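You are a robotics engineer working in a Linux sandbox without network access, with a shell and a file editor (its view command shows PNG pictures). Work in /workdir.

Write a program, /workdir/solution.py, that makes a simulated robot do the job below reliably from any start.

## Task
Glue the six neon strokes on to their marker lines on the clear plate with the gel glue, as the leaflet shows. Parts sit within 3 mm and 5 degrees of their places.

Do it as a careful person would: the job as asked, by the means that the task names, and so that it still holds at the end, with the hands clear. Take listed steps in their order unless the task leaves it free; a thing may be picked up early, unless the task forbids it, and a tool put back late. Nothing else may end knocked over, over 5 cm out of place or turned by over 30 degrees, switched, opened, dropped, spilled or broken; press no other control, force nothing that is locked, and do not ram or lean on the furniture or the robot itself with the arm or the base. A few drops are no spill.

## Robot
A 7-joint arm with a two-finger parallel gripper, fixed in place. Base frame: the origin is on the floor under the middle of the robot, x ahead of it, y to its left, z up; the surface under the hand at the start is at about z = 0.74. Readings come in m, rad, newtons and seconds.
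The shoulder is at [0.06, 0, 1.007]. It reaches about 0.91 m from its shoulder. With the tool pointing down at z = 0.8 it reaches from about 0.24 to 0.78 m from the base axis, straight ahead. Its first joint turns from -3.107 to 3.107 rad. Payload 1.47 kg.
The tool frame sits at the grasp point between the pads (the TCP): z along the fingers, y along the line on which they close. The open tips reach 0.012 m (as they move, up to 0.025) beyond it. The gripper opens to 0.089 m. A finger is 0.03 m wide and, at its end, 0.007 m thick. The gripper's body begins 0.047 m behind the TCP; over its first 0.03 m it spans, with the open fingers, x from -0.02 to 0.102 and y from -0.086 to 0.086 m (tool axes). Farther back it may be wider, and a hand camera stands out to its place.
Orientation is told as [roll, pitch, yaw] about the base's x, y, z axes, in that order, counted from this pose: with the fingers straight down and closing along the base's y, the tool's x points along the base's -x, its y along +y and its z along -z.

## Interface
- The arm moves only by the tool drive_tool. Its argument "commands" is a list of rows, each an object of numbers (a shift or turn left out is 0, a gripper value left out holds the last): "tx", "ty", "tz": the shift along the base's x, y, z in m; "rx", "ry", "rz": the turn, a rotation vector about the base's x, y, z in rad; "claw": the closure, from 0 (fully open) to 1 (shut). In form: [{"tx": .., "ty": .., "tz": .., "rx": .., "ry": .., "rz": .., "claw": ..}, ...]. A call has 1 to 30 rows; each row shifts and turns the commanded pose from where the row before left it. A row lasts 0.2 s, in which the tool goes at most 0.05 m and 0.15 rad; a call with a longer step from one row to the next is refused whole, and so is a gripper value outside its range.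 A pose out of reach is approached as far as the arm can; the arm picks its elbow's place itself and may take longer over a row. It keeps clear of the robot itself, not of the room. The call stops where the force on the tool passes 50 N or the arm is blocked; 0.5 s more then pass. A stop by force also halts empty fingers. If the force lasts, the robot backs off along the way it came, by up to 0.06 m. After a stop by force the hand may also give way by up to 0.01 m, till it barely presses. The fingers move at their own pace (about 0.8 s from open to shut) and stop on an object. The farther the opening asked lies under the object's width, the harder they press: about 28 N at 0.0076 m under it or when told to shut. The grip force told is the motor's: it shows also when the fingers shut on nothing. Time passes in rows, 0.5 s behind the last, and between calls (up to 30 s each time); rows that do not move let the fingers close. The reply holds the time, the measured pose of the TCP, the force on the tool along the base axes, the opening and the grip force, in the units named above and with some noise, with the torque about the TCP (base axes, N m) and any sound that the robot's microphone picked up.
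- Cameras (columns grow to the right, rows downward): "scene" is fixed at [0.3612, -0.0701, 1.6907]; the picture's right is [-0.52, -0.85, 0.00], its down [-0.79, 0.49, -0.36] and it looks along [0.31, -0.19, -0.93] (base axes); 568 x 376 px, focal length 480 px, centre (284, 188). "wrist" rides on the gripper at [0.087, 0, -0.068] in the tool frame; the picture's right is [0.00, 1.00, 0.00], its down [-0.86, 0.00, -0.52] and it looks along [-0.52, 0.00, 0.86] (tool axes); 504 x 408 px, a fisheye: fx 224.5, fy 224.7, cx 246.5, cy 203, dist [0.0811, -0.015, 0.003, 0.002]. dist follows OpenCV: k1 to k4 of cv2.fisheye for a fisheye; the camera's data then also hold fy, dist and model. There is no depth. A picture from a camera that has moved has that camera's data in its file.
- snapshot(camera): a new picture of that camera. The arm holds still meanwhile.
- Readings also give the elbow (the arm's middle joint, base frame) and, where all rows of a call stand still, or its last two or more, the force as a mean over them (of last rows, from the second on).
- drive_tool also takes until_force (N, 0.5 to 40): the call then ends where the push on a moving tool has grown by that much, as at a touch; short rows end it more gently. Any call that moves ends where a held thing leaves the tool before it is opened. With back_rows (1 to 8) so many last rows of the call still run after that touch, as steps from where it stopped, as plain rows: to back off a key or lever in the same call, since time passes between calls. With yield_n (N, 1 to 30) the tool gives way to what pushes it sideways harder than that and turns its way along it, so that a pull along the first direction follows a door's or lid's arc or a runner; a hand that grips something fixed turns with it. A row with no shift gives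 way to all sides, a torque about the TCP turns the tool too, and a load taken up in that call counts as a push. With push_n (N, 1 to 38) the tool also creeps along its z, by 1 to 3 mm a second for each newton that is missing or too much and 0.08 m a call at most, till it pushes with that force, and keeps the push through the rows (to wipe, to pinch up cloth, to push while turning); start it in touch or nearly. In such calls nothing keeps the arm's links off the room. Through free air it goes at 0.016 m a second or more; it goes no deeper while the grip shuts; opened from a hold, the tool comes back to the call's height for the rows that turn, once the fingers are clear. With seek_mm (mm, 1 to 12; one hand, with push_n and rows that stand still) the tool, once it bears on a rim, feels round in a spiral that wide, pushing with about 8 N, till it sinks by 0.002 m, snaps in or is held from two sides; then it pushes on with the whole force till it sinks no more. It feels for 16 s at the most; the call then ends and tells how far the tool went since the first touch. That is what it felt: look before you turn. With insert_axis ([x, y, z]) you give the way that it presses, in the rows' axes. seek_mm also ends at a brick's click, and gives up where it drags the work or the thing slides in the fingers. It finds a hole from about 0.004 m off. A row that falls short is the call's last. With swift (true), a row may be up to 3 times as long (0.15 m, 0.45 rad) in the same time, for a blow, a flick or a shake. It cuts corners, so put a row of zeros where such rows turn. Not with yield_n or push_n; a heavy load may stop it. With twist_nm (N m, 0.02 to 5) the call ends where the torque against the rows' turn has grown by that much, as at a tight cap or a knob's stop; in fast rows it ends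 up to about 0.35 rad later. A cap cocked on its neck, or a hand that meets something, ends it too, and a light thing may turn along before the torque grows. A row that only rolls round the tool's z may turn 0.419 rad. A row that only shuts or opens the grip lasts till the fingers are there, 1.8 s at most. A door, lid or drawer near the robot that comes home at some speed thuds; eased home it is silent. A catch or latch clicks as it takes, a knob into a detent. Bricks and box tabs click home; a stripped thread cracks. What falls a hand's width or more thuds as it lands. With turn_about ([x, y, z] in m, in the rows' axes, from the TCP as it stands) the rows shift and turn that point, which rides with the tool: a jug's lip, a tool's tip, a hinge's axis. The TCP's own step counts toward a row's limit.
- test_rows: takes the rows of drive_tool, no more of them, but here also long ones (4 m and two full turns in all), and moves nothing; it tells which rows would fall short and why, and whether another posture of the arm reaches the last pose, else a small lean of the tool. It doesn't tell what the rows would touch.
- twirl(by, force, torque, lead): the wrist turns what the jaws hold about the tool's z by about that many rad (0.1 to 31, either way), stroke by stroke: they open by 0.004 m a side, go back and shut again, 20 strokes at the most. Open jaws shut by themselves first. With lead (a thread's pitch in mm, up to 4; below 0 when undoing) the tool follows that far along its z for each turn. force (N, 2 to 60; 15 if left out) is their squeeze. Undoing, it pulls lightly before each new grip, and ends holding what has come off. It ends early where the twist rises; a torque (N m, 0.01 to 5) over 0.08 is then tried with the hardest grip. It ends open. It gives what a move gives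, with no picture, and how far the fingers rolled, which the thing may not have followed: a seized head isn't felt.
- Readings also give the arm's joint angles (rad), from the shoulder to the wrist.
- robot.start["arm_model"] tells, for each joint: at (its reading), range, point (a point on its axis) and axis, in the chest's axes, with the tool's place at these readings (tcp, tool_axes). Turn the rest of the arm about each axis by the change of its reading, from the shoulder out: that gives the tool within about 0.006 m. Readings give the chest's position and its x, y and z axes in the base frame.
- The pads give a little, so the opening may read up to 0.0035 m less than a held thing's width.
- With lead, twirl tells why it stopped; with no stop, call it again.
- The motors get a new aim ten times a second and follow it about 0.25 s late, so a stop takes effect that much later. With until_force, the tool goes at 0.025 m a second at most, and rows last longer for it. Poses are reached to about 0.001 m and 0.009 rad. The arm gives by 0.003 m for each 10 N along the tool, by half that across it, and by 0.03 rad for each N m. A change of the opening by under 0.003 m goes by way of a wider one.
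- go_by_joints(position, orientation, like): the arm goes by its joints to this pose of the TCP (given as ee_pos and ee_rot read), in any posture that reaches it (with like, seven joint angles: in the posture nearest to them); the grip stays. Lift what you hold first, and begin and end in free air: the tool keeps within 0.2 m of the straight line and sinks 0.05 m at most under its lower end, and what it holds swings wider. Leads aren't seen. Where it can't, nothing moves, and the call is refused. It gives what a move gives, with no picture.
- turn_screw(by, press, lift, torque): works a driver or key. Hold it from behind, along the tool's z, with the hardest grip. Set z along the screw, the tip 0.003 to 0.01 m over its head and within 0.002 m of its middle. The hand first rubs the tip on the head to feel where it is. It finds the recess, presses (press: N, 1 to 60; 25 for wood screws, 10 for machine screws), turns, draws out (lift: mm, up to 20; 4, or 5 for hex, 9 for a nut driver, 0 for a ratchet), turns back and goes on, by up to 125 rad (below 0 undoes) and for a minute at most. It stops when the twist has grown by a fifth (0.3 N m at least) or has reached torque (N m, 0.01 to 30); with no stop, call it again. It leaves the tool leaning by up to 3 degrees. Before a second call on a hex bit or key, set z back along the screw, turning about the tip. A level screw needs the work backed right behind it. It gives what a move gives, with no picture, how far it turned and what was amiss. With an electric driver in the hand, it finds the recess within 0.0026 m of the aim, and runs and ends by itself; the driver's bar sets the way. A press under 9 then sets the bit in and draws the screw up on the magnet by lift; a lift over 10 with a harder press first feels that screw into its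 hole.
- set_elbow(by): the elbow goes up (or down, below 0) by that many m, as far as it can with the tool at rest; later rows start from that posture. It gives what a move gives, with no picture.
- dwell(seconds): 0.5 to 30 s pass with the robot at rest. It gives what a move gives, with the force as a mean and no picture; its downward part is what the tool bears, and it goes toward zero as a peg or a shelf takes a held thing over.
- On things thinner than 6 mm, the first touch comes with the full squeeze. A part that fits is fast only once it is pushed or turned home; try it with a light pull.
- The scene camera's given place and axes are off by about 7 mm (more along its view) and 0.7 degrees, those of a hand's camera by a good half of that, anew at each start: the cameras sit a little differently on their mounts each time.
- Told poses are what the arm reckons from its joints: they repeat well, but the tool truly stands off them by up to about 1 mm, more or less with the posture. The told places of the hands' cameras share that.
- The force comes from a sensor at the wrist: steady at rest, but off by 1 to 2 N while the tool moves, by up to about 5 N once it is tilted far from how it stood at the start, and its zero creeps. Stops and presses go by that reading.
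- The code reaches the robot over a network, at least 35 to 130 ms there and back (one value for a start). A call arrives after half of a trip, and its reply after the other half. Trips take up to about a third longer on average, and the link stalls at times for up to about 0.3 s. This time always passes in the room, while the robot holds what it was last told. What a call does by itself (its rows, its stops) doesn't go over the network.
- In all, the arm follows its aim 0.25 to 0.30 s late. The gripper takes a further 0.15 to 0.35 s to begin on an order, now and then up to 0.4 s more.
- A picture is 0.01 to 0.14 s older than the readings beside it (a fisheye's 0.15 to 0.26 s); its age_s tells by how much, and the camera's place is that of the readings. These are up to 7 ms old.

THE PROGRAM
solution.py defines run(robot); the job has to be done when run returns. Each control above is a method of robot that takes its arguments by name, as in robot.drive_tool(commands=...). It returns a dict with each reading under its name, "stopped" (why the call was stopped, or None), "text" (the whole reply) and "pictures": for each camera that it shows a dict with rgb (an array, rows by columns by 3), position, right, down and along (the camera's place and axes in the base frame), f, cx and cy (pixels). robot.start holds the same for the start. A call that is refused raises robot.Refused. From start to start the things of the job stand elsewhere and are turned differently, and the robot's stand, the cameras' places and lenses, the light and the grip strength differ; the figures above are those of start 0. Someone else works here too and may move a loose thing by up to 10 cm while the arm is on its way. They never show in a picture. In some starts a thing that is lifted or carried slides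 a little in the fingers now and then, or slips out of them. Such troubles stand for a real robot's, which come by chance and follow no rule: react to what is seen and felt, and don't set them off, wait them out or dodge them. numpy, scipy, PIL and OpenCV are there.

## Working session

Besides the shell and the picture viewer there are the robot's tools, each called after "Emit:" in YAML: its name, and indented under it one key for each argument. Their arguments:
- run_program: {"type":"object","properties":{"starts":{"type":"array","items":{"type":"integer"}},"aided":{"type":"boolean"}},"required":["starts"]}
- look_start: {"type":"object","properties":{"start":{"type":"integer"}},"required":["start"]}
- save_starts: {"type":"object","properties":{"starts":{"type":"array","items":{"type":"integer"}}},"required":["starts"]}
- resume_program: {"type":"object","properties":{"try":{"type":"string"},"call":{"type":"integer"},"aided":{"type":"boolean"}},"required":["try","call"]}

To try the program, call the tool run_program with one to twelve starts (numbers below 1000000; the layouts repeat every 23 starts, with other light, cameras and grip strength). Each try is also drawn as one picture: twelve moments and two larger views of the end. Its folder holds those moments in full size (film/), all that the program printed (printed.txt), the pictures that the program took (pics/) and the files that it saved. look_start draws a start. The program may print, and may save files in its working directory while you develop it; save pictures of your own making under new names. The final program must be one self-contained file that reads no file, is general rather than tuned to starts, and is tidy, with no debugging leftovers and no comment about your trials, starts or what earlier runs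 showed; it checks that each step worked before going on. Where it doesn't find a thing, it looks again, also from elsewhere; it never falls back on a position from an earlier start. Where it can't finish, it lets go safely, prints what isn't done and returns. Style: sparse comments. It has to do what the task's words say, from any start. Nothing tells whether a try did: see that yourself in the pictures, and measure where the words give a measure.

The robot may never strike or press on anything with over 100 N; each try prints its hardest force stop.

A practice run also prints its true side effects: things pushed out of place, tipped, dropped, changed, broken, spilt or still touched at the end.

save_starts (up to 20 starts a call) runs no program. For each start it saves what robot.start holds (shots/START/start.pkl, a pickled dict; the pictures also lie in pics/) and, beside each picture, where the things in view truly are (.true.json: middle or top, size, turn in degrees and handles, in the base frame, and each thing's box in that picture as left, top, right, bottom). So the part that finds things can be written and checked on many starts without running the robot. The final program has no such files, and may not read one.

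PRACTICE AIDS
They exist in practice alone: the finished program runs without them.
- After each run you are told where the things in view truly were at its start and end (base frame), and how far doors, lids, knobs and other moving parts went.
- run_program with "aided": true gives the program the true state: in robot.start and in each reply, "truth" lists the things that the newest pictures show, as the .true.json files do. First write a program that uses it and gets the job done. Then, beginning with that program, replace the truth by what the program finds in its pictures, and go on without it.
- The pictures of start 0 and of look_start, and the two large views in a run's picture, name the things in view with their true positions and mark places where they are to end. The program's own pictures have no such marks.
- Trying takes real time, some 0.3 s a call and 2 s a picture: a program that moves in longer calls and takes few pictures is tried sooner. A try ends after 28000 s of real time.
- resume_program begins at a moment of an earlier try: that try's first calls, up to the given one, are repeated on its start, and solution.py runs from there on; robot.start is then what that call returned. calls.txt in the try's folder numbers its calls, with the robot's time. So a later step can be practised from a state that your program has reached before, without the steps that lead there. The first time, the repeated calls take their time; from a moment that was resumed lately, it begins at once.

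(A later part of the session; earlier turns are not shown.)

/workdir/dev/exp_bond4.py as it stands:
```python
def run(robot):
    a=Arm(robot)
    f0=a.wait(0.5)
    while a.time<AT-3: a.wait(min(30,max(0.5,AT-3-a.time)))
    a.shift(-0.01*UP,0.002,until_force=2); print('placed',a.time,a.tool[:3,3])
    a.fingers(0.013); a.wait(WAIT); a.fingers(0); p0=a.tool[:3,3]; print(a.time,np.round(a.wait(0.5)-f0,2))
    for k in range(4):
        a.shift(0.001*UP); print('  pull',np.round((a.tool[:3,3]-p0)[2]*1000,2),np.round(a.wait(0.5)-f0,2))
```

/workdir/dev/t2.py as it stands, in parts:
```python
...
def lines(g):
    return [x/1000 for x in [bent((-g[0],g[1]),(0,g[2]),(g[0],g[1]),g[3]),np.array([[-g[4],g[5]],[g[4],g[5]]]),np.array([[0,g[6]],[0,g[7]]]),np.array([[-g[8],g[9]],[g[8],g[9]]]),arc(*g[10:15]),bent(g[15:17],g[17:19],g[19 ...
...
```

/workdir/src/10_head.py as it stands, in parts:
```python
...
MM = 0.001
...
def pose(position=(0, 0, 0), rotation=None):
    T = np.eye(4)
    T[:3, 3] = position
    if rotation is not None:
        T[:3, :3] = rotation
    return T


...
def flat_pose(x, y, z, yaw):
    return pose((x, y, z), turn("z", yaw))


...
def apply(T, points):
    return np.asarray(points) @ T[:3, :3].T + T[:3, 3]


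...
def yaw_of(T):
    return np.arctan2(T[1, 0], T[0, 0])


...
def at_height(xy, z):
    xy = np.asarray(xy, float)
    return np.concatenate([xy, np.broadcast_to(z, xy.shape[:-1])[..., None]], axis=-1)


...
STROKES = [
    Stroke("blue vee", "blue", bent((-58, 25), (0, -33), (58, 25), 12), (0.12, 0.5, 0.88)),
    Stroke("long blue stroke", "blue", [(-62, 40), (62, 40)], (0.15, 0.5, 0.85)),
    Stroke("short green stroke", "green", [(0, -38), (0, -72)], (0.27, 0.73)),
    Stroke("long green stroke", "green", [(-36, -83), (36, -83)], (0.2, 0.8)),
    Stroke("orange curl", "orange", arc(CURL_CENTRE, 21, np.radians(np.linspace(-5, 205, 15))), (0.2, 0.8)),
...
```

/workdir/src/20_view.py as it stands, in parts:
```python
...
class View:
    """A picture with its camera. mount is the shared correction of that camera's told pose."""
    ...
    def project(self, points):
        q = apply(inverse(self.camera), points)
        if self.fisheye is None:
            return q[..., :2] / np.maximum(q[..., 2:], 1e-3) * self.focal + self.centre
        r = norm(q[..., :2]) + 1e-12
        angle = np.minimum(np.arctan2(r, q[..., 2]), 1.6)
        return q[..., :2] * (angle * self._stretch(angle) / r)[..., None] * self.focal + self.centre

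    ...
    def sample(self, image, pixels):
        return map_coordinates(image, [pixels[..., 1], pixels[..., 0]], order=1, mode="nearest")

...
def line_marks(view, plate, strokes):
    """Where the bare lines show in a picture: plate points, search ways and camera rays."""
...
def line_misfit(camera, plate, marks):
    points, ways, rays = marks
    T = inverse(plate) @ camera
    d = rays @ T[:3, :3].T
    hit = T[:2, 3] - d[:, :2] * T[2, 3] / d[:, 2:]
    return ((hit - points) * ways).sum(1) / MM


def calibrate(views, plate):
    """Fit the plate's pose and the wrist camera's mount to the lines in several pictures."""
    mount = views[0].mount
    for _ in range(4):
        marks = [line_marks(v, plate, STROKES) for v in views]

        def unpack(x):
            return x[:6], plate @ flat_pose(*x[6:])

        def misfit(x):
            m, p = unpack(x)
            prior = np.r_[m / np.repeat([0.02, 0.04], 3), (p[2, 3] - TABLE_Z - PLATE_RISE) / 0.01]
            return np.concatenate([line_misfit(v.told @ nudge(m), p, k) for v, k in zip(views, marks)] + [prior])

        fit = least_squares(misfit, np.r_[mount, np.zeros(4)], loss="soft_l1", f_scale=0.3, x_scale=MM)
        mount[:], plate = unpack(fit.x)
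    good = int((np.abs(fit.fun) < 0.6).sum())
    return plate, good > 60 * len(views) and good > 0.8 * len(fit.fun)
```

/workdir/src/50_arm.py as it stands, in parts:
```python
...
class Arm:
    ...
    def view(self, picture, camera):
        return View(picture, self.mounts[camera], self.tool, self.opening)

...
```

View /tmp/a.png

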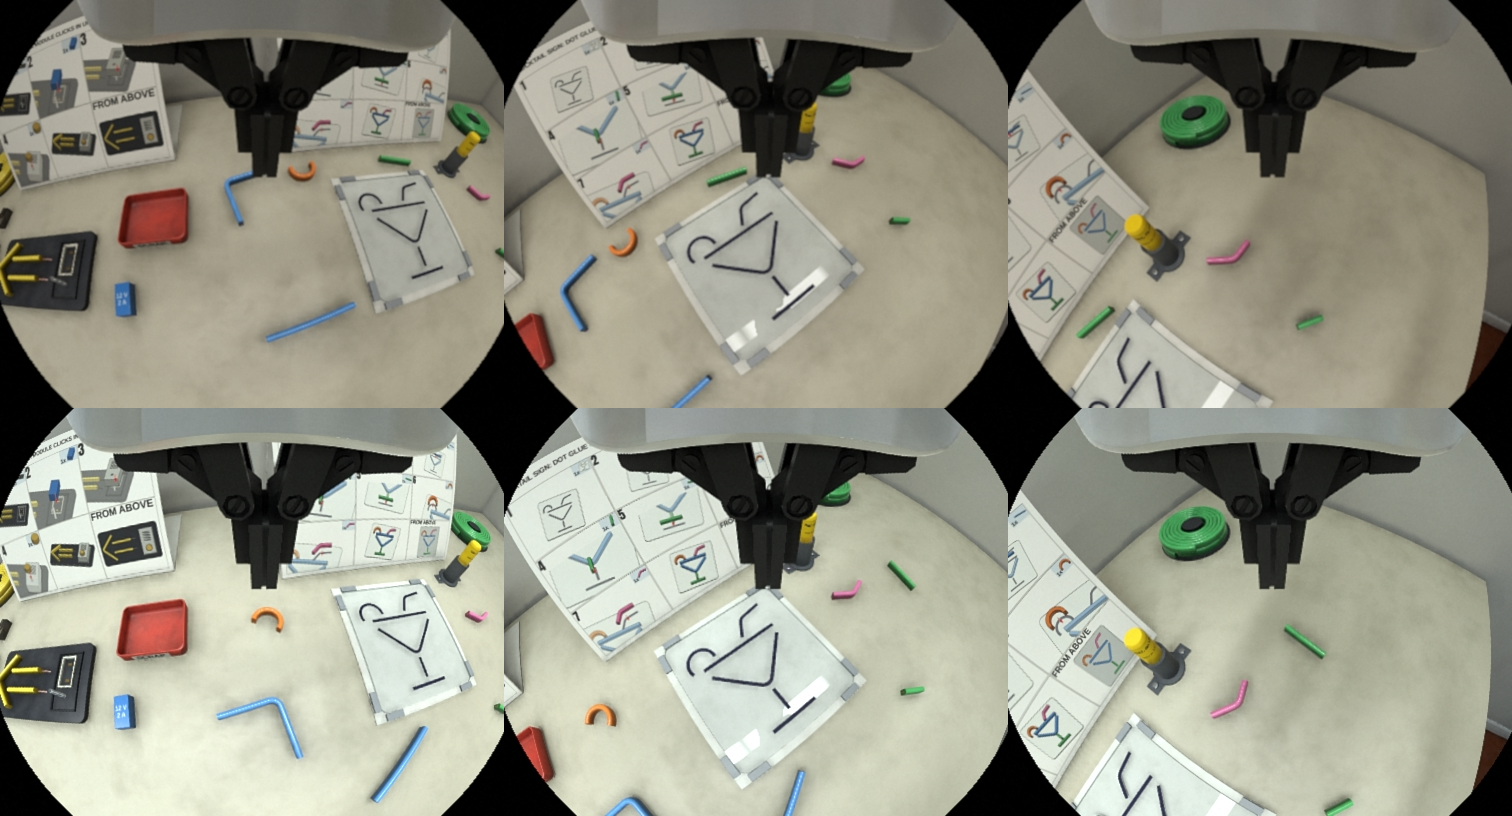

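```bash
cd /workdir; python3 - <<'E'
s=open('src/20_view.py').read()
s=s.replace('''def calibrate(views, plate):''','''def slide_on_lines(view, plate, strokes):
    """The plate pose, shifted by up to 2 cm to where this picture shows its lines."""
    points, ways, is_end = (np.concatenate(a) for a in zip(*map(line_probes, strokes)))
    span = np.arange(-20, 21, 2) * MM
    shifts = np.stack(np.meshgrid(span, span), axis=-1).reshape(-1, 1, 2)
    left, middle, right = (
        np.log(view.sample(view.rgb[..., 1] + 8.0, view.project(apply(plate, at_height(
            points[~is_end] + side * ways[~is_end] + shifts, 0))))) for side in (-6 * MM, 0, 6 * MM))
    score = np.clip(np.minimum(left, right) - middle, 0, 1).sum(1)
    return plate @ pose(at_height(shifts[score.argmax(), 0], 0))


def calibrate(views, plate):''')
s=s.replace('''    for _ in range(4):
        marks = [line_marks(v, plate, STROKES) for v in views]
''','''    for k in range(4):
        marks = [line_marks(v, plate if k else slide_on_lines(v, plate, STROKES), STROKES) for v in views]
''')
open('src/20_view.py','w').write(s)
E
cat > dev/load.py <<'E'
import glob,pickle,numpy as np
for f in sorted(glob.glob('/workdir/src/*.py')): exec(compile(open(f).read(),f,'exec'))
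np.set_printoptions(precision=2,suppress=True,linewidth=170)
def load(path):
    L=pickle.load(open(path,'rb')); m={'wrist':np.zeros(6),'scene':np.zeros(6)}; T={}
    for l in L:
        l['v']=View(l['pic'],m[l['cam']],l['tool'],l['opening'])
        for t in l.get('truth') or []: T[t['name']]=t
    return L,T
E
cat > dev/t3.py <<'E'
exec(open('dev/load.py').read())
for s in range(12):
    L,T=load(f'runs/015_start{s}/log.pkl'); c=np.array(T['marked clear plate']['centre'])+[0,0,.002]
    W=[l['v'] for l in L if l['cam']=='wrist']
    for V in (W[:5],W):
        V[0].mount[:]=0
        P,ok=calibrate(V,flat_pose(c[0]+.008,c[1]-.007,.747,-np.pi/2+.02))
        print(s,ok,(P[:3,3]-c)*1000,round(np.degrees(yaw_of(P))+90,2),V[0].mount*1000, end=' ')
        print(np.array([np.sqrt(np.mean(np.minimum(line_misfit(v.camera,P,line_marks(v,P,STROKES))**2,4))) for v in V]))
E
python3 dev/t3.py 2>&1 | grep -v Warn
```

```text
0 True [-0.33 -0.56 -0.46] -0.37 [ 1.74  1.15  5.82  3.2  -6.33 10.  ] [0.24 0.13 0.16 0.13 0.11]
0 True [-0.34 -0.52 -0.33] 0.07 [ 0.93  0.85  5.6   1.24 -0.71  4.19] [0.24 0.21 0.18 0.12 0.12 0.2  0.19 0.18]
1 True [-0.26  0.78 -1.42] -0.12 [-0.41  0.6   6.15 -0.81 -2.61 -0.36] [0.27 0.11 0.19 0.27 0.15]
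1 True [-0.28  0.78 -1.4 ] -0.09 [-0.99  0.5   6.03 -1.51  0.51  0.58] [0.26 0.16 0.23 0.29 0.16 0.18 0.19 0.2 ]
2 True [ 0.18  0.71 -2.02] 0.65 [  3.33  -0.24   1.84  -5.92   3.17 -13.03] [0.36 0.15 0.23 0.22 0.16]
2 True [ 0.24  0.6  -2.32] 0.03 [ 3.73  0.67  2.02 -0.76 -0.67 -2.82] [0.43 0.2  0.29 0.17 0.17 0.26 0.18 0.46]
3 True [ 1.32  0.02 -1.29] -0.48 [ 1.3   0.01  0.82 -0.8  -4.55  3.18] [0.22 0.11 0.12 0.17 0.16]
3 True [ 1.2  -0.03 -1.38] 0.01 [ 0.43  0.02  0.82 -0.57  1.4  -3.51] [0.23 0.12 0.14 0.19 0.16 0.18 0.18 0.2 ]
4 True [-1.3   0.75 -1.47] 0.47 [ -3.4   -1.71  -3.55 -10.63   7.5   -3.81] [0.18 0.14 0.17 0.14 0.16]
4 True [-1.32  0.63 -1.59] -0.05 [ -2.89  -1.63  -3.65 -10.04   3.63   4.37] [0.19 0.14 0.23 0.11 0.22 0.22 0.24 0.16]
5 True [-0.59  0.26 -0.91] -0.28 [ 2.33  2.15 -0.46 -8.58  0.81  1.52] [0.21 0.11 0.14 0.13 0.12]
5 True [-0.53  0.19 -0.95] -0.05 [ 2.24  2.23 -0.49 -8.04  2.   -2.15] [0.2  0.13 0.14 0.14 0.14 0.27 0.22 0.18]
6 True [-0.97  1.33 -2.05] 0.07 [ 1.5  -4.29 -3.08 -5.7  -1.91 -1.08] [0.28 0.16 0.16 0.25 0.23]
6 True [-0.93  1.26 -2.33] 0.04 [ 0.76 -3.76 -2.77 -2.08  1.61  0.93] [0.42 0.26 0.18 0.23 0.18 0.32 0.21 0.31]
7 True [ 1.15 -0.19 -1.37] -0.3 [-2.1  -1.29  0.81 -1.07  3.31  5.03] [0.18 0.11 0.14 0.18 0.13]
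7 True [ 1.21 -0.15 -1.5 ] 0.01 [-2.68 -0.94  0.89  0.96  7.22  0.58] [0.2  0.09 0.14 0.19 0.14 0.16 0.13 0.2 ]
8 True [-1.14 -0.39 -1.49] -0.09 [ 0.62  2.3   4.87 -4.47 -1.37  4.61] [0.27 0.11 0.13 0.14 0.15]
8 True [-1.14 -0.43 -1.58] 0.01 [ 0.36  2.72  4.96 -2.01  0.4   3.53] [0.29 0.12 0.15 0.13 0.16 0.15 0.15 0.17]
9 True [ 0.29 -1.03 -1.25] 0.15 [-0.4  -0.76 -3.5   1.26 -1.79 -7.82] [0.25 0.16 0.12 0.2  0.13]
9 True [ 0.32 -1.1  -1.36] -0.08 [-0.35 -0.64 -3.29  2.35 -2.68 -3.61] [0.31 0.14 0.1  0.23 0.12 0.22 0.2  0.27]
10 True [ 1.03 -0.94 -1.13] -0.59 [ 4.35  2.5   5.93 -4.21 -5.07 13.84] [0.27 0.21 0.21 0.16 0.19]
10 True [ 0.96 -0.73 -1.43] -0.0 [ 2.79  2.9   6.22 -1.15  4.94  6.76] [0.33 0.11 0.28 0.18 0.22 0.21 0.18 0.2 ]
11 True [-1.02 -0.48 -1.69] -0.05 [ 4.58  1.29  7.45 -7.11  1.   -2.19] [0.33 0.14 0.2  0.22 0.12]
11 True [-1.03 -0.47 -1.67] -0.01 [ 4.15  1.36  7.39 -6.87  3.34 -1.78] [0.34 0.15 0.21 0.23 0.12 0.19 0.16 0.27]
```

```bash
cd /workdir; ls; ls src dev runs; cat src/10_head.py
```

```text
dev
pics
runs
shots
solution.py
src
start0
dev:
base.py
cam.py
exp_bond.py
exp_bond2.py
exp_bond3.py
exp_bond4.py
exp_post.py
exp_survey.py
load.py
mont.py
t1.py
t2.py
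t3.py

runs:
003_start0
004_start0
005_start0
006_start0
007_start0
008_start0
009_start0
010_start0
011_start0
012_start0
013_start1
013_start4
014_start4
015_start0
015_start1
015_start10
015_start11
015_start2
015_start3
015_start4
015_start5
015_start6
015_start7
015_start8
015_start9

src:
10_head.py
20_view.py
50_arm.py
"""Glue the six neon strokes of the cocktail sign on to their marker lines."""
from dataclasses import dataclass

import cv2
import numpy as np
from scipy.ndimage import map_coordinates
from scipy.optimize import least_squares
from scipy.spatial import cKDTree
from scipy.spatial.transform import Rotation

MM = 0.001
UP = np.array([0.0, 0.0, 1.0])
TABLE_Z = 0.74
PLATE_RISE = 7 * MM
SHOULDER = np.array([0.06, 0.0, 1.007])
MAX_OPENING = 0.0888


class Trouble(Exception):
    """A step did not work."""


# ---------------------------------------------------------------- geometry

def pose(position=(0, 0, 0), rotation=None):
    T = np.eye(4)
    T[:3, 3] = position
    if rotation is not None:
        T[:3, :3] = rotation
    return T


def turn(axis, angle):
    return Rotation.from_euler(axis, angle).as_matrix()


def flat_pose(x, y, z, yaw):
    return pose((x, y, z), turn("z", yaw))


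def nudge(v):
    return pose(v[:3], Rotation.from_rotvec(v[3:6]).as_matrix())


def inverse(T):
    return pose(-T[:3, :3].T @ T[:3, 3], T[:3, :3].T)


def apply(T, points):
    return np.asarray(points) @ T[:3, :3].T + T[:3, 3]


def shifted(T, by):
    return pose(T[:3, 3] + by, T[:3, :3])


def yaw_of(T):
    return np.arctan2(T[1, 0], T[0, 0])


def wrap(angle):
    return (angle + np.pi) % (2 * np.pi) - np.pi


def norm(v):
    return np.linalg.norm(v, axis=-1)


def at_height(xy, z):
    xy = np.asarray(xy, float)
    return np.concatenate([xy, np.broadcast_to(z, xy.shape[:-1])[..., None]], axis=-1)


DOWN = np.diag([-1.0, 1.0, -1.0])


def hand(position, yaw, lean=0.0):
    """Tool pose; the camera looks along yaw, and lean swings the fingertips that way."""
    return pose(position, turn("z", yaw) @ turn("y", -lean) @ DOWN)


def bearing(position):
    return np.arctan2(position[1] - SHOULDER[1], position[0] - SHOULDER[0])


def outward(position):
    a = bearing(position)
    return np.array([np.cos(a), np.sin(a), 0.0])


# ---------------------------------------------------------------- the sign

def arc(centre, radius, angles):
    return np.asarray(centre) + radius * np.c_[np.cos(angles), np.sin(angles)]


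def bent(a, b, c, radius):
    a, b, c = (np.array(p, float) for p in (a, b, c))
    u, v = (a - b) / norm(a - b), (c - b) / norm(c - b)
    half = np.arccos(u @ v) / 2
    centre = b + (u + v) / norm(u + v) * radius / np.sin(half)
    first, last = (np.arctan2(*(b + w * radius / np.tan(half) - centre)[::-1]) for w in (u, v))
    return np.vstack([a, arc(centre, radius, first + wrap(last - first) * np.linspace(0, 1, 6)), c])


HALF_WIDTH, HEIGHT = 4 * MM, 16 * MM


def half_width(z):
    return np.sqrt(np.maximum(HALF_WIDTH ** 2 - np.maximum(z - HEIGHT + HALF_WIDTH, 0) ** 2, 0))


class Stroke:
    """A wall with a round top. Its frame is the plate's, moved to the middle of its foot."""

    def __init__(self, name, colour, line_mm, dots):
        self.name, self.colour = name, colour
        line = np.array(line_mm, float) * MM
        self.runs = np.r_[0, np.cumsum(norm(np.diff(line, axis=0)))]
        self.length = self.runs[-1]
        self.straight = len(line) == 2
        self.line = line
        middle = self.along(np.linspace(0, self.length, 50))[0].mean(0)
        self.line = line - middle
        self.home = pose(at_height(middle, 0))
        self.dots = self.along(np.array(dots) * self.length)[0]
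        self.spine = self.along(np.linspace(0, self.length, int(self.length / (2 * MM)) + 1))[0]

    def along(self, s):
        def point(q):
            return np.stack([np.interp(q, self.runs, self.line[:, k]) for k in (0, 1)], axis=-1)

        tangent = point(s + 1.5 * MM) - point(s - 1.5 * MM)
        return point(s), tangent / norm(tangent)[..., None]

    def skin(self, levels, step=1.5 * MM):
        p, t = self.along(np.linspace(0, self.length, int(self.length / step) + 1))
        n = t[:, ::-1] * [1, -1]
        return np.vstack([at_height(p + side * half_width(z) * n, z) for z in levels for side in (-1, 1)])


CURL_CENTRE = np.array([-58.0, 52.0])
STROKES = [
    Stroke("blue vee", "blue", bent((-58, 25), (0, -33), (58, 25), 12), (0.12, 0.5, 0.88)),
    Stroke("long blue stroke", "blue", [(-62, 40), (62, 40)], (0.15, 0.5, 0.85)),
    Stroke("short green stroke", "green", [(0, -38), (0, -72)], (0.27, 0.73)),
    Stroke("long green stroke", "green", [(-36, -83), (36, -83)], (0.2, 0.8)),
    Stroke("orange curl", "orange", arc(CURL_CENTRE, 21, np.radians(np.linspace(-5, 205, 15))), (0.2, 0.8)),
    Stroke("pink hook", "pink", bent((12, 50), (28, 78), (66, 84), 15), (0.2, 0.8)),
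]
```

```bash
cd /workdir; cat src/20_view.py; cat src/50_arm.py; cat dev/load.py dev/mont.py dev/exp_survey.py
```

```text
# ---------------------------------------------------------------- pictures

class View:
    """A picture with its camera. mount is the shared correction of that camera's told pose."""

    def __init__(self, picture, mount, tool, opening):
        self.rgb = np.asarray(picture["rgb"])
        u, _, vt = np.linalg.svd(np.array([picture[k] for k in ("right", "down", "along")], float).T)
        self.told = pose(picture["position"], u @ vt)
        self.mount, self.tool, self.opening = mount, tool, opening
        self.focal = np.array([picture["f"], picture.get("fy", picture["f"])], float)
        self.centre = np.array([picture["cx"], picture["cy"]], float)
        self.fisheye = np.array(picture["dist"], float) if picture.get("model") == "fisheye" else None
        self.size = np.array(self.rgb.shape[1::-1])

    @property
    def camera(self):
        return self.told @ nudge(self.mount)

    def _stretch(self, angle):
        return 1 + angle ** 2 * np.polyval(self.fisheye[::-1], angle ** 2)

    def project(self, points):
        q = apply(inverse(self.camera), points)
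        if self.fisheye is None:
            return q[..., :2] / np.maximum(q[..., 2:], 1e-3) * self.focal + self.centre
        r = norm(q[..., :2]) + 1e-12
        angle = np.minimum(np.arctan2(r, q[..., 2]), 1.6)
        return q[..., :2] * (angle * self._stretch(angle) / r)[..., None] * self.focal + self.centre

    def local_rays(self, pixels):
        m = (np.asarray(pixels, float) - self.centre) / self.focal
        r = norm(m) + 1e-12
        angle = np.arctan(r)
        if self.fisheye is not None:
            for _ in range(10):
                angle = r / self._stretch(angle)
        return at_height(m * (np.sin(angle) / r)[..., None], np.cos(angle))

    def rays(self, pixels):
        return self.local_rays(pixels) @ self.camera[:3, :3].T

    def on_level(self, pixels, z):
        origin, d = self.camera[:3, 3], self.rays(pixels)
        return origin + d * ((z - origin[2]) / np.minimum(d[..., 2:], -0.02))

    def sample(self, image, pixels):
        return map_coordinates(image, [pixels[..., 1], pixels[..., 0]], order=1, mode="nearest")

    def warp(self, image, points):
        pixels = self.project(points).astype(np.float32)
        return cv2.remap(image, pixels[..., 0], pixels[..., 1], cv2.INTER_LINEAR)


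# ---------------------------------------------------------------- the plate

AREA_LOW, AREA_HIGH = np.array([0.15, -0.8]), np.array([1.1, 0.8])


def area_grid(step, z):
    x, y = (np.arange(AREA_LOW[k], AREA_HIGH[k], step) for k in (0, 1))
    return at_height(np.stack(np.meshgrid(x, y, indexing="ij"), axis=-1), z)


def spot_plate(view):
    """Match the marker drawing in a picture seen from above; gives (score, x, y, yaw)."""
    step, half = 2 * MM, 62
    grid = area_grid(step, TABLE_Z + PLATE_RISE)
    top = view.warp(view.rgb[..., 1].astype(np.float32), grid) + 4
    ground = cv2.morphologyEx(top, cv2.MORPH_CLOSE, np.ones((7, 7)))
    dark = cv2.GaussianBlur(np.clip(1 - top / ground - 0.1, 0, 0.5), (0, 0), 1.6)
    dark += np.random.default_rng(0).normal(0, 0.01, dark.shape).astype(np.float32)

    def match(yaw, image, corner):
        template = np.zeros((2 * half + 1,) * 2, np.float32)
        for s in STROKES:
            p = apply(flat_pose(0, 0, 0, yaw) @ s.home, at_height(s.line, 0))[:, 1::-1] / step + half
            cv2.polylines(template, [np.int32(p * 16)], False, 1.0, 2, shift=4)
        scores = cv2.matchTemplate(image, cv2.GaussianBlur(template, (0, 0), 1.6), cv2.TM_CCOEFF_NORMED)
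        return scores.max(), corner + np.unravel_index(scores.argmax(), scores.shape), yaw

    _, cell, yaw = max((match(a, dark, np.zeros(2, int)) for a in np.radians(np.arange(0, 360, 6))),
                       key=lambda m: m[0])
    corner = np.maximum(cell - 5, 0)
    patch = dark[corner[0]:cell[0] + 2 * half + 6, corner[1]:cell[1] + 2 * half + 6]
    score, cell, yaw = max((match(yaw + a, patch, corner) for a in np.radians(np.arange(-4, 5))),
                           key=lambda m: m[0])
    return (score, *(AREA_LOW + (cell + half) * step), yaw)


def line_probes(stroke):
    """Points on a marker line, the way to search from each, and which of them are its ends."""
    p, t = stroke.along(np.arange(4 * MM, stroke.length - 3 * MM, 4 * MM))
    ends, out = stroke.along(np.array([0, stroke.length]))
    return (np.vstack([p, ends]) + stroke.home[:2, 3],
            np.vstack([t[:, ::-1] * [1, -1], out * [[-1], [1]]]),
            np.arange(len(p) + 2) >= len(p))


def dark_line_offset(profile, is_end):
    """Index of a dark line's middle, or of its end, in a profile with 0.25 mm steps."""
    if is_end:
        dark, light = np.median(profile[:12]), profile[-20:-8]
        level = (dark + np.median(light)) / 2
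        k = np.argmax(profile > level)
        if dark > 0.55 * np.median(light) or light.min() < 0.8 * np.median(light) or k < 8:
            return None
        return k - (profile[k] - level) / (profile[k] - profile[k - 1])
    k = np.argmin(profile[10:-10]) + 10
    dim, bright = sorted((profile[:k].max(), profile[k:].max()))
    if profile[k] >= 0.55 * dim or dim < 0.7 * bright:
        return None
    level = (profile[k] + dim) / 2
    a, b = k - np.argmax(profile[k::-1] > level), k + np.argmax(profile[k:] > level)
    a = a + (profile[a] - level) / (profile[a] - profile[a + 1])
    b = b - (profile[b] - level) / (profile[b] - profile[b - 1])
    return (a + b) / 2 if 14 < b - a < 28 else None


def line_marks(view, plate, strokes):
    """Where the bare lines show in a picture: plate points, search ways and camera rays."""
    points, ways, is_end = (np.concatenate(a) for a in zip(*map(line_probes, strokes)))
    steps = np.arange(-32, 33) * 0.25 * MM
    pixels = view.project(apply(plate, at_height(points[:, None] + ways[:, None] * steps[:, None], 0)))
    profiles = view.sample(view.rgb[..., 1].astype(float), pixels)
    sharp = norm(pixels[:, -1] - pixels[:, 0]) > 8
    inside = np.all((pixels > 0) & (pixels < view.size - 1), axis=(1, 2))
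    found, seen = [], []
    for i in np.flatnonzero(sharp & inside):
        k = dark_line_offset(profiles[i], is_end[i])
        if k is not None:
            found.append(i)
            seen.append([np.interp(k, np.arange(len(steps)), pixels[i, :, c]) for c in (0, 1)])
    return points[found], ways[found], view.local_rays(np.reshape(seen, (-1, 2)))


def line_misfit(camera, plate, marks):
    points, ways, rays = marks
    T = inverse(plate) @ camera
    d = rays @ T[:3, :3].T
    hit = T[:2, 3] - d[:, :2] * T[2, 3] / d[:, 2:]
    return ((hit - points) * ways).sum(1) / MM


def slide_on_lines(view, plate, strokes):
    """The plate pose, shifted by up to 2 cm to where this picture shows its lines."""
    points, ways, is_end = (np.concatenate(a) for a in zip(*map(line_probes, strokes)))
    span = np.arange(-20, 21, 2) * MM
    shifts = np.stack(np.meshgrid(span, span), axis=-1).reshape(-1, 1, 2)
    left, middle, right = (
        np.log(view.sample(view.rgb[..., 1] + 8.0, view.project(apply(plate, at_height(
            points[~is_end] + side * ways[~is_end] + shifts, 0))))) for side in (-6 * MM, 0, 6 * MM))
    score = np.clip(np.minimum(left, right) - middle, 0, 1).sum(1)
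    return plate @ pose(at_height(shifts[score.argmax(), 0], 0))


def calibrate(views, plate):
    """Fit the plate's pose and the wrist camera's mount to the lines in several pictures."""
    mount = views[0].mount
    for k in range(4):
        marks = [line_marks(v, plate if k else slide_on_lines(v, plate, STROKES), STROKES) for v in views]

        def unpack(x):
            return x[:6], plate @ flat_pose(*x[6:])

        def misfit(x):
            m, p = unpack(x)
            prior = np.r_[m / np.repeat([0.02, 0.04], 3), (p[2, 3] - TABLE_Z - PLATE_RISE) / 0.01]
            return np.concatenate([line_misfit(v.told @ nudge(m), p, k) for v, k in zip(views, marks)] + [prior])

        fit = least_squares(misfit, np.r_[mount, np.zeros(4)], loss="soft_l1", f_scale=0.3, x_scale=MM)
        mount[:], plate = unpack(fit.x)
    good = int((np.abs(fit.fun) < 0.6).sum())
    return plate, good > 60 * len(views) and good > 0.8 * len(fit.fun)


# ---------------------------------------------------------------- the arm

def spare_reach(T):
    """How much the arm could still stretch at this tool pose."""
    flange = T[..., :3, 3] - 0.247 * T[..., :3, 2] - SHOULDER
    along = (flange * T[..., :3, 2]).sum(-1)
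    across = np.sqrt(np.maximum(norm(flange) ** 2 - along ** 2, 0))
    return 0.649 - np.hypot(along, across - 0.076)


def to_polar(T):
    """Radius, bearing, height, tilt (two parts) and winding of a tool pose, about the first joint.

    The last joint can't wind through 0, where the camera points at the robot."""
    b = bearing(T[:3, 3])
    R = turn("z", -b) @ T[:3, :3] @ DOWN
    tilt = np.cross(UP, R[:, 2])
    tilt *= np.arccos(np.clip(R[2, 2], -1, 1)) / (norm(tilt) + 1e-12)
    winding = yaw_of(Rotation.from_rotvec(-tilt).as_matrix() @ R) % (2 * np.pi)
    return np.array([norm(T[:2, 3] - SHOULDER[:2]), b, T[2, 3], tilt[0], tilt[1], winding])


def from_polar(v):
    position = [SHOULDER[0] + v[0] * np.cos(v[1]), SHOULDER[1] + v[0] * np.sin(v[1]), v[2]]
    tilt = Rotation.from_rotvec([v[3], v[4], 0]).as_matrix()
    return pose(position, turn("z", v[1]) @ tilt @ turn("z", v[5]) @ DOWN)


def within_reach(T, spare=0.012):
    for _ in range(60):
        if spare_reach(T) >= spare:
            break
        T = shifted(T, -4 * MM * outward(T[:3, 3]))
    return T


def sweep(start, end, height, pull):
    """Poses from one polar pose to another, raised to height and pulled towards the robot between."""
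    span = np.abs(end - start)
    n = int(np.ceil(max(np.hypot(span[0], span[1] * max(start[0], end[0])) / 0.04,
                        (abs(end[5] + end[1] - start[5] - start[1]) + norm(span[3:5])) / 0.125, 1)))
    poses = []
    for share in np.linspace(0, 1, n + 1):
        v = start + share * (end - start)
        v[0] = max(min(v[0], max(start[0], end[0]) - pull), 0.33)
        v[2] = max(v[2], height)
        poses.append(within_reach(from_polar(v)))
    return poses


def rows_between(A, B, step, angle=0.14):
    shift = B[:3, 3] - A[:3, 3]
    spin = Rotation.from_matrix(B[:3, :3] @ A[:3, :3].T).as_rotvec()
    n = int(np.ceil(max(norm(shift) / step, norm(spin) / angle, 1e-6)))
    return [dict(zip(("tx", "ty", "tz", "rx", "ry", "rz"), (np.r_[shift, spin] / n).tolist())) for _ in range(n)]


class Arm:
    def __init__(self, robot):
        self.robot = robot
        self.reading = robot.start
        self.aim = self.tool
        self.mounts = {"wrist": np.zeros(6), "scene": np.zeros(6)}

    @property
    def tool(self):
        return pose(self.reading["ee_pos"], turn("xyz", self.reading["ee_rot"]) @ DOWN)

    @property
    def opening(self):
        return self.reading["opening"]

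    @property
    def time(self):
        return self.reading["time_s"]

    @property
    def polar(self):
        v = to_polar(self.aim)
        v[5] += 2 * np.pi * np.round((np.pi - self.reading["joint angles"][6] - v[5]) / (2 * np.pi))
        return v

    def view(self, picture, camera):
        return View(picture, self.mounts[camera], self.tool, self.opening)

    def look(self, camera="wrist"):
        return self.view(self.robot.snapshot(camera=camera)["pictures"][camera], camera)

    def wait(self, seconds):
        self.reading = self.robot.dwell(seconds=seconds)
        return np.array(self.reading["mean force"])

    def follow(self, poses, step=0.04, **options):
        """Drive through the poses; tells whether the arm got through without a stop."""
        rows = [r for A, B in zip([self.aim] + poses, poses) for r in rows_between(A, B, step)]
        self.aim = poses[-1]
        for k in range(0, len(rows), 30):
            self.reading = self.robot.drive_tool(commands=rows[k:k + 30], **options)
            if self.reading["stopped"]:
                break
        off = inverse(self.aim) @ self.tool
        turned = Rotation.from_matrix(off[:3, :3]).magnitude() > 0.03
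        failed = bool(self.reading["stopped"]) or turned or norm(off[:3, 3]) > 4 * MM
        if failed:
            self.aim = self.tool if turned else pose(self.tool[:3, 3], self.aim[:3, :3])
        return not failed

    def refold(self, T):
        """Go by the joints into the plain posture, elbow up."""
        v = to_polar(T)
        self.reading = self.robot.go_by_joints(
            position=T[:3, 3].tolist(), like=[v[1], 0.2, 0.0, 1.8, 0.0, 1.1, np.pi - v[5]],
            orientation=Rotation.from_matrix(T[:3, :3] @ DOWN).as_euler("xyz").tolist())
        self.aim = self.tool

    def can_follow(self, poses):
        picks = [self.aim] + poses[::-1][::len(poses) // 30 + 1][::-1]
        rows = [rows_between(A, B, 9.0, 9.0)[0] for A, B in zip(picks, picks[1:])]
        return "fall short" not in self.robot.test_rows(commands=rows)["text"]

    def shift(self, by, step=0.02, **options):
        return self.follow([shifted(self.aim, by)], step, **options)

    def settle(self, point, goal, axes=(1, 1, 1)):
        """Trim the aim until this point of the tool frame stands at the goal."""
        for _ in range(3):
            error = (goal - apply(self.tool, point)) * axes
            if norm(error) < 0.4 * MM:
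                break
            self.shift(0.8 * error)

    def fingers(self, opening):
        claw = float(np.clip(1 - opening / MAX_OPENING, 0, 1))
        self.reading = self.robot.drive_tool(commands=[{"claw": claw}])


import glob,pickle,numpy as np
for f in sorted(glob.glob('/workdir/src/*.py')): exec(compile(open(f).read(),f,'exec'))
np.set_printoptions(precision=2,suppress=True,linewidth=170)
def load(path):
    L=pickle.load(open(path,'rb')); m={'wrist':np.zeros(6),'scene':np.zeros(6)}; T={}
    for l in L:
        l['v']=View(l['pic'],m[l['cam']],l['tool'],l['opening'])
        for t in l.get('truth') or []: T[t['name']]=t
    return L,T
import sys,glob
from PIL import Image, ImageDraw
# mont.py rundir cols scale idx... [crop=l,t,r,b]
d=sys.argv[1]; cols=int(sys.argv[2]); sc=float(sys.argv[3]); crop=None; idx=[]
for a in sys.argv[4:]:
    if a.startswith('crop='): crop=tuple(map(int,a[5:].split(',')))
    else: idx.append(int(a))
f=sorted(glob.glob(d+'/pics/*wrist.png'))
ims=[]
for k in idx:
    im=Image.open(f[k]).rotate(180)
    if crop: im=im.crop(crop)
    im=im.resize((int(im.width*sc),int(im.height*sc)),Image.LANCZOS); ImageDraw.Draw(im).text((3,3),f'{k} '+f[k][-13:-10],fill='red'); ims.append(im)
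w,h=ims[0].size
W=Image.new('RGB',(w*cols,h*((len(ims)+cols-1)//cols)))
for i,im in enumerate(ims): W.paste(im,(i%cols*w,i//cols*h))
W.save('/tmp/a.png'); print(len(f))
import pickle,time
def run(robot):
    a=Arm(robot); log=[]
    def look(cam,tag):
        r=robot.snapshot(camera=cam); log.append(dict(tag=tag,cam=cam,pic=r['pictures'][cam],tool=a.tool,opening=a.opening,truth=r.get('truth')))
        return a.view(r['pictures'][cam],cam)
    def go(T):
        if not a.follow(sweep(a.polar,to_polar(T),0.9,0)+[T],0.049): print('FAIL',a.reading['stopped'],a.tool[:3,3],T[:3,3])
    t=time.process_time()
    sp=[spot_plate(a.view(robot.start['pictures'][c],c)) for c in ('scene','wrist')]
    print(np.round([s[0] for s in sp],2))
    _,x,y,yaw=max(sp); P=flat_pose(x,y,.747,yaw); c=P[:3,3]; b=bearing(c); o=outward(c)
    a.refold(from_polar([0.45,b,1.0,0,0,0.4])); print(a.reading['joint angles'])
    V=[]
    for w,lean,back,h in [(0.4,0.35,0.03,0.12),(0.4,-0.2,-0.02,0.09),(2.0,0,-0.02,0.09),(3.3,0,-0.03,0.11),(4.6,0,-0.02,0.09)]:
        d=np.array([np.cos(b+w),np.sin(b+w),0]); go(within_reach(hand(c-back*d+h*UP,b+w,lean))); a.wait(0.5); V.append(look('wrist','cal'))
    t=time.process_time(); P,ok=calibrate(V,P); print(ok,np.round(P[:3,3],4),np.round(np.degrees(yaw_of(P)),2),np.round(a.mounts['wrist']*1000,1),time.process_time()-t)
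    a.fingers(0.0)
    for side in (0.26,0,-0.26):
        p=P[:3,3]+[-0.02,side,0.24]; go(within_reach(hand(p,bearing(p)-0.3,0.0))); a.wait(0.5); look('wrist','over')
        if side: look('scene','over')
    print(a.reading['joint angles'])
    pickle.dump(log,open('log.pkl','wb'))
```

```bash
cd /workdir; cat > dev/build.sh <<'E'
#!/bin/bash
cd /workdir
python3 - "$@" <<'P'
import sys,glob
parts=[open(f).read().strip('\n') for f in sorted(glob.glob('src/*.py'))+sys.argv[1:]]
open('solution.py','w').write('\n\n\n'.join(parts)+'\n')
P
E
chmod +x dev/build.sh
cat > dev/ov.py <<'E'
import sys; sys.path.insert(0,'/workdir/dev')
from load import *
from PIL import Image
ims=[]
for s in map(int,sys.argv[1:]):
    L,T=load(f'/workdir/runs/015_start{s}/log.pkl')
    row=[l['pic']['rgb'][::-1,::-1] for l in L if l['tag']=='over' and l['cam']=='wrist']
    ims.append(np.hstack(row))
Image.fromarray(np.vstack(ims)).save('/tmp/a.png')
E
python3 dev/ov.py 1 4 9
```

```text
(no output)
```

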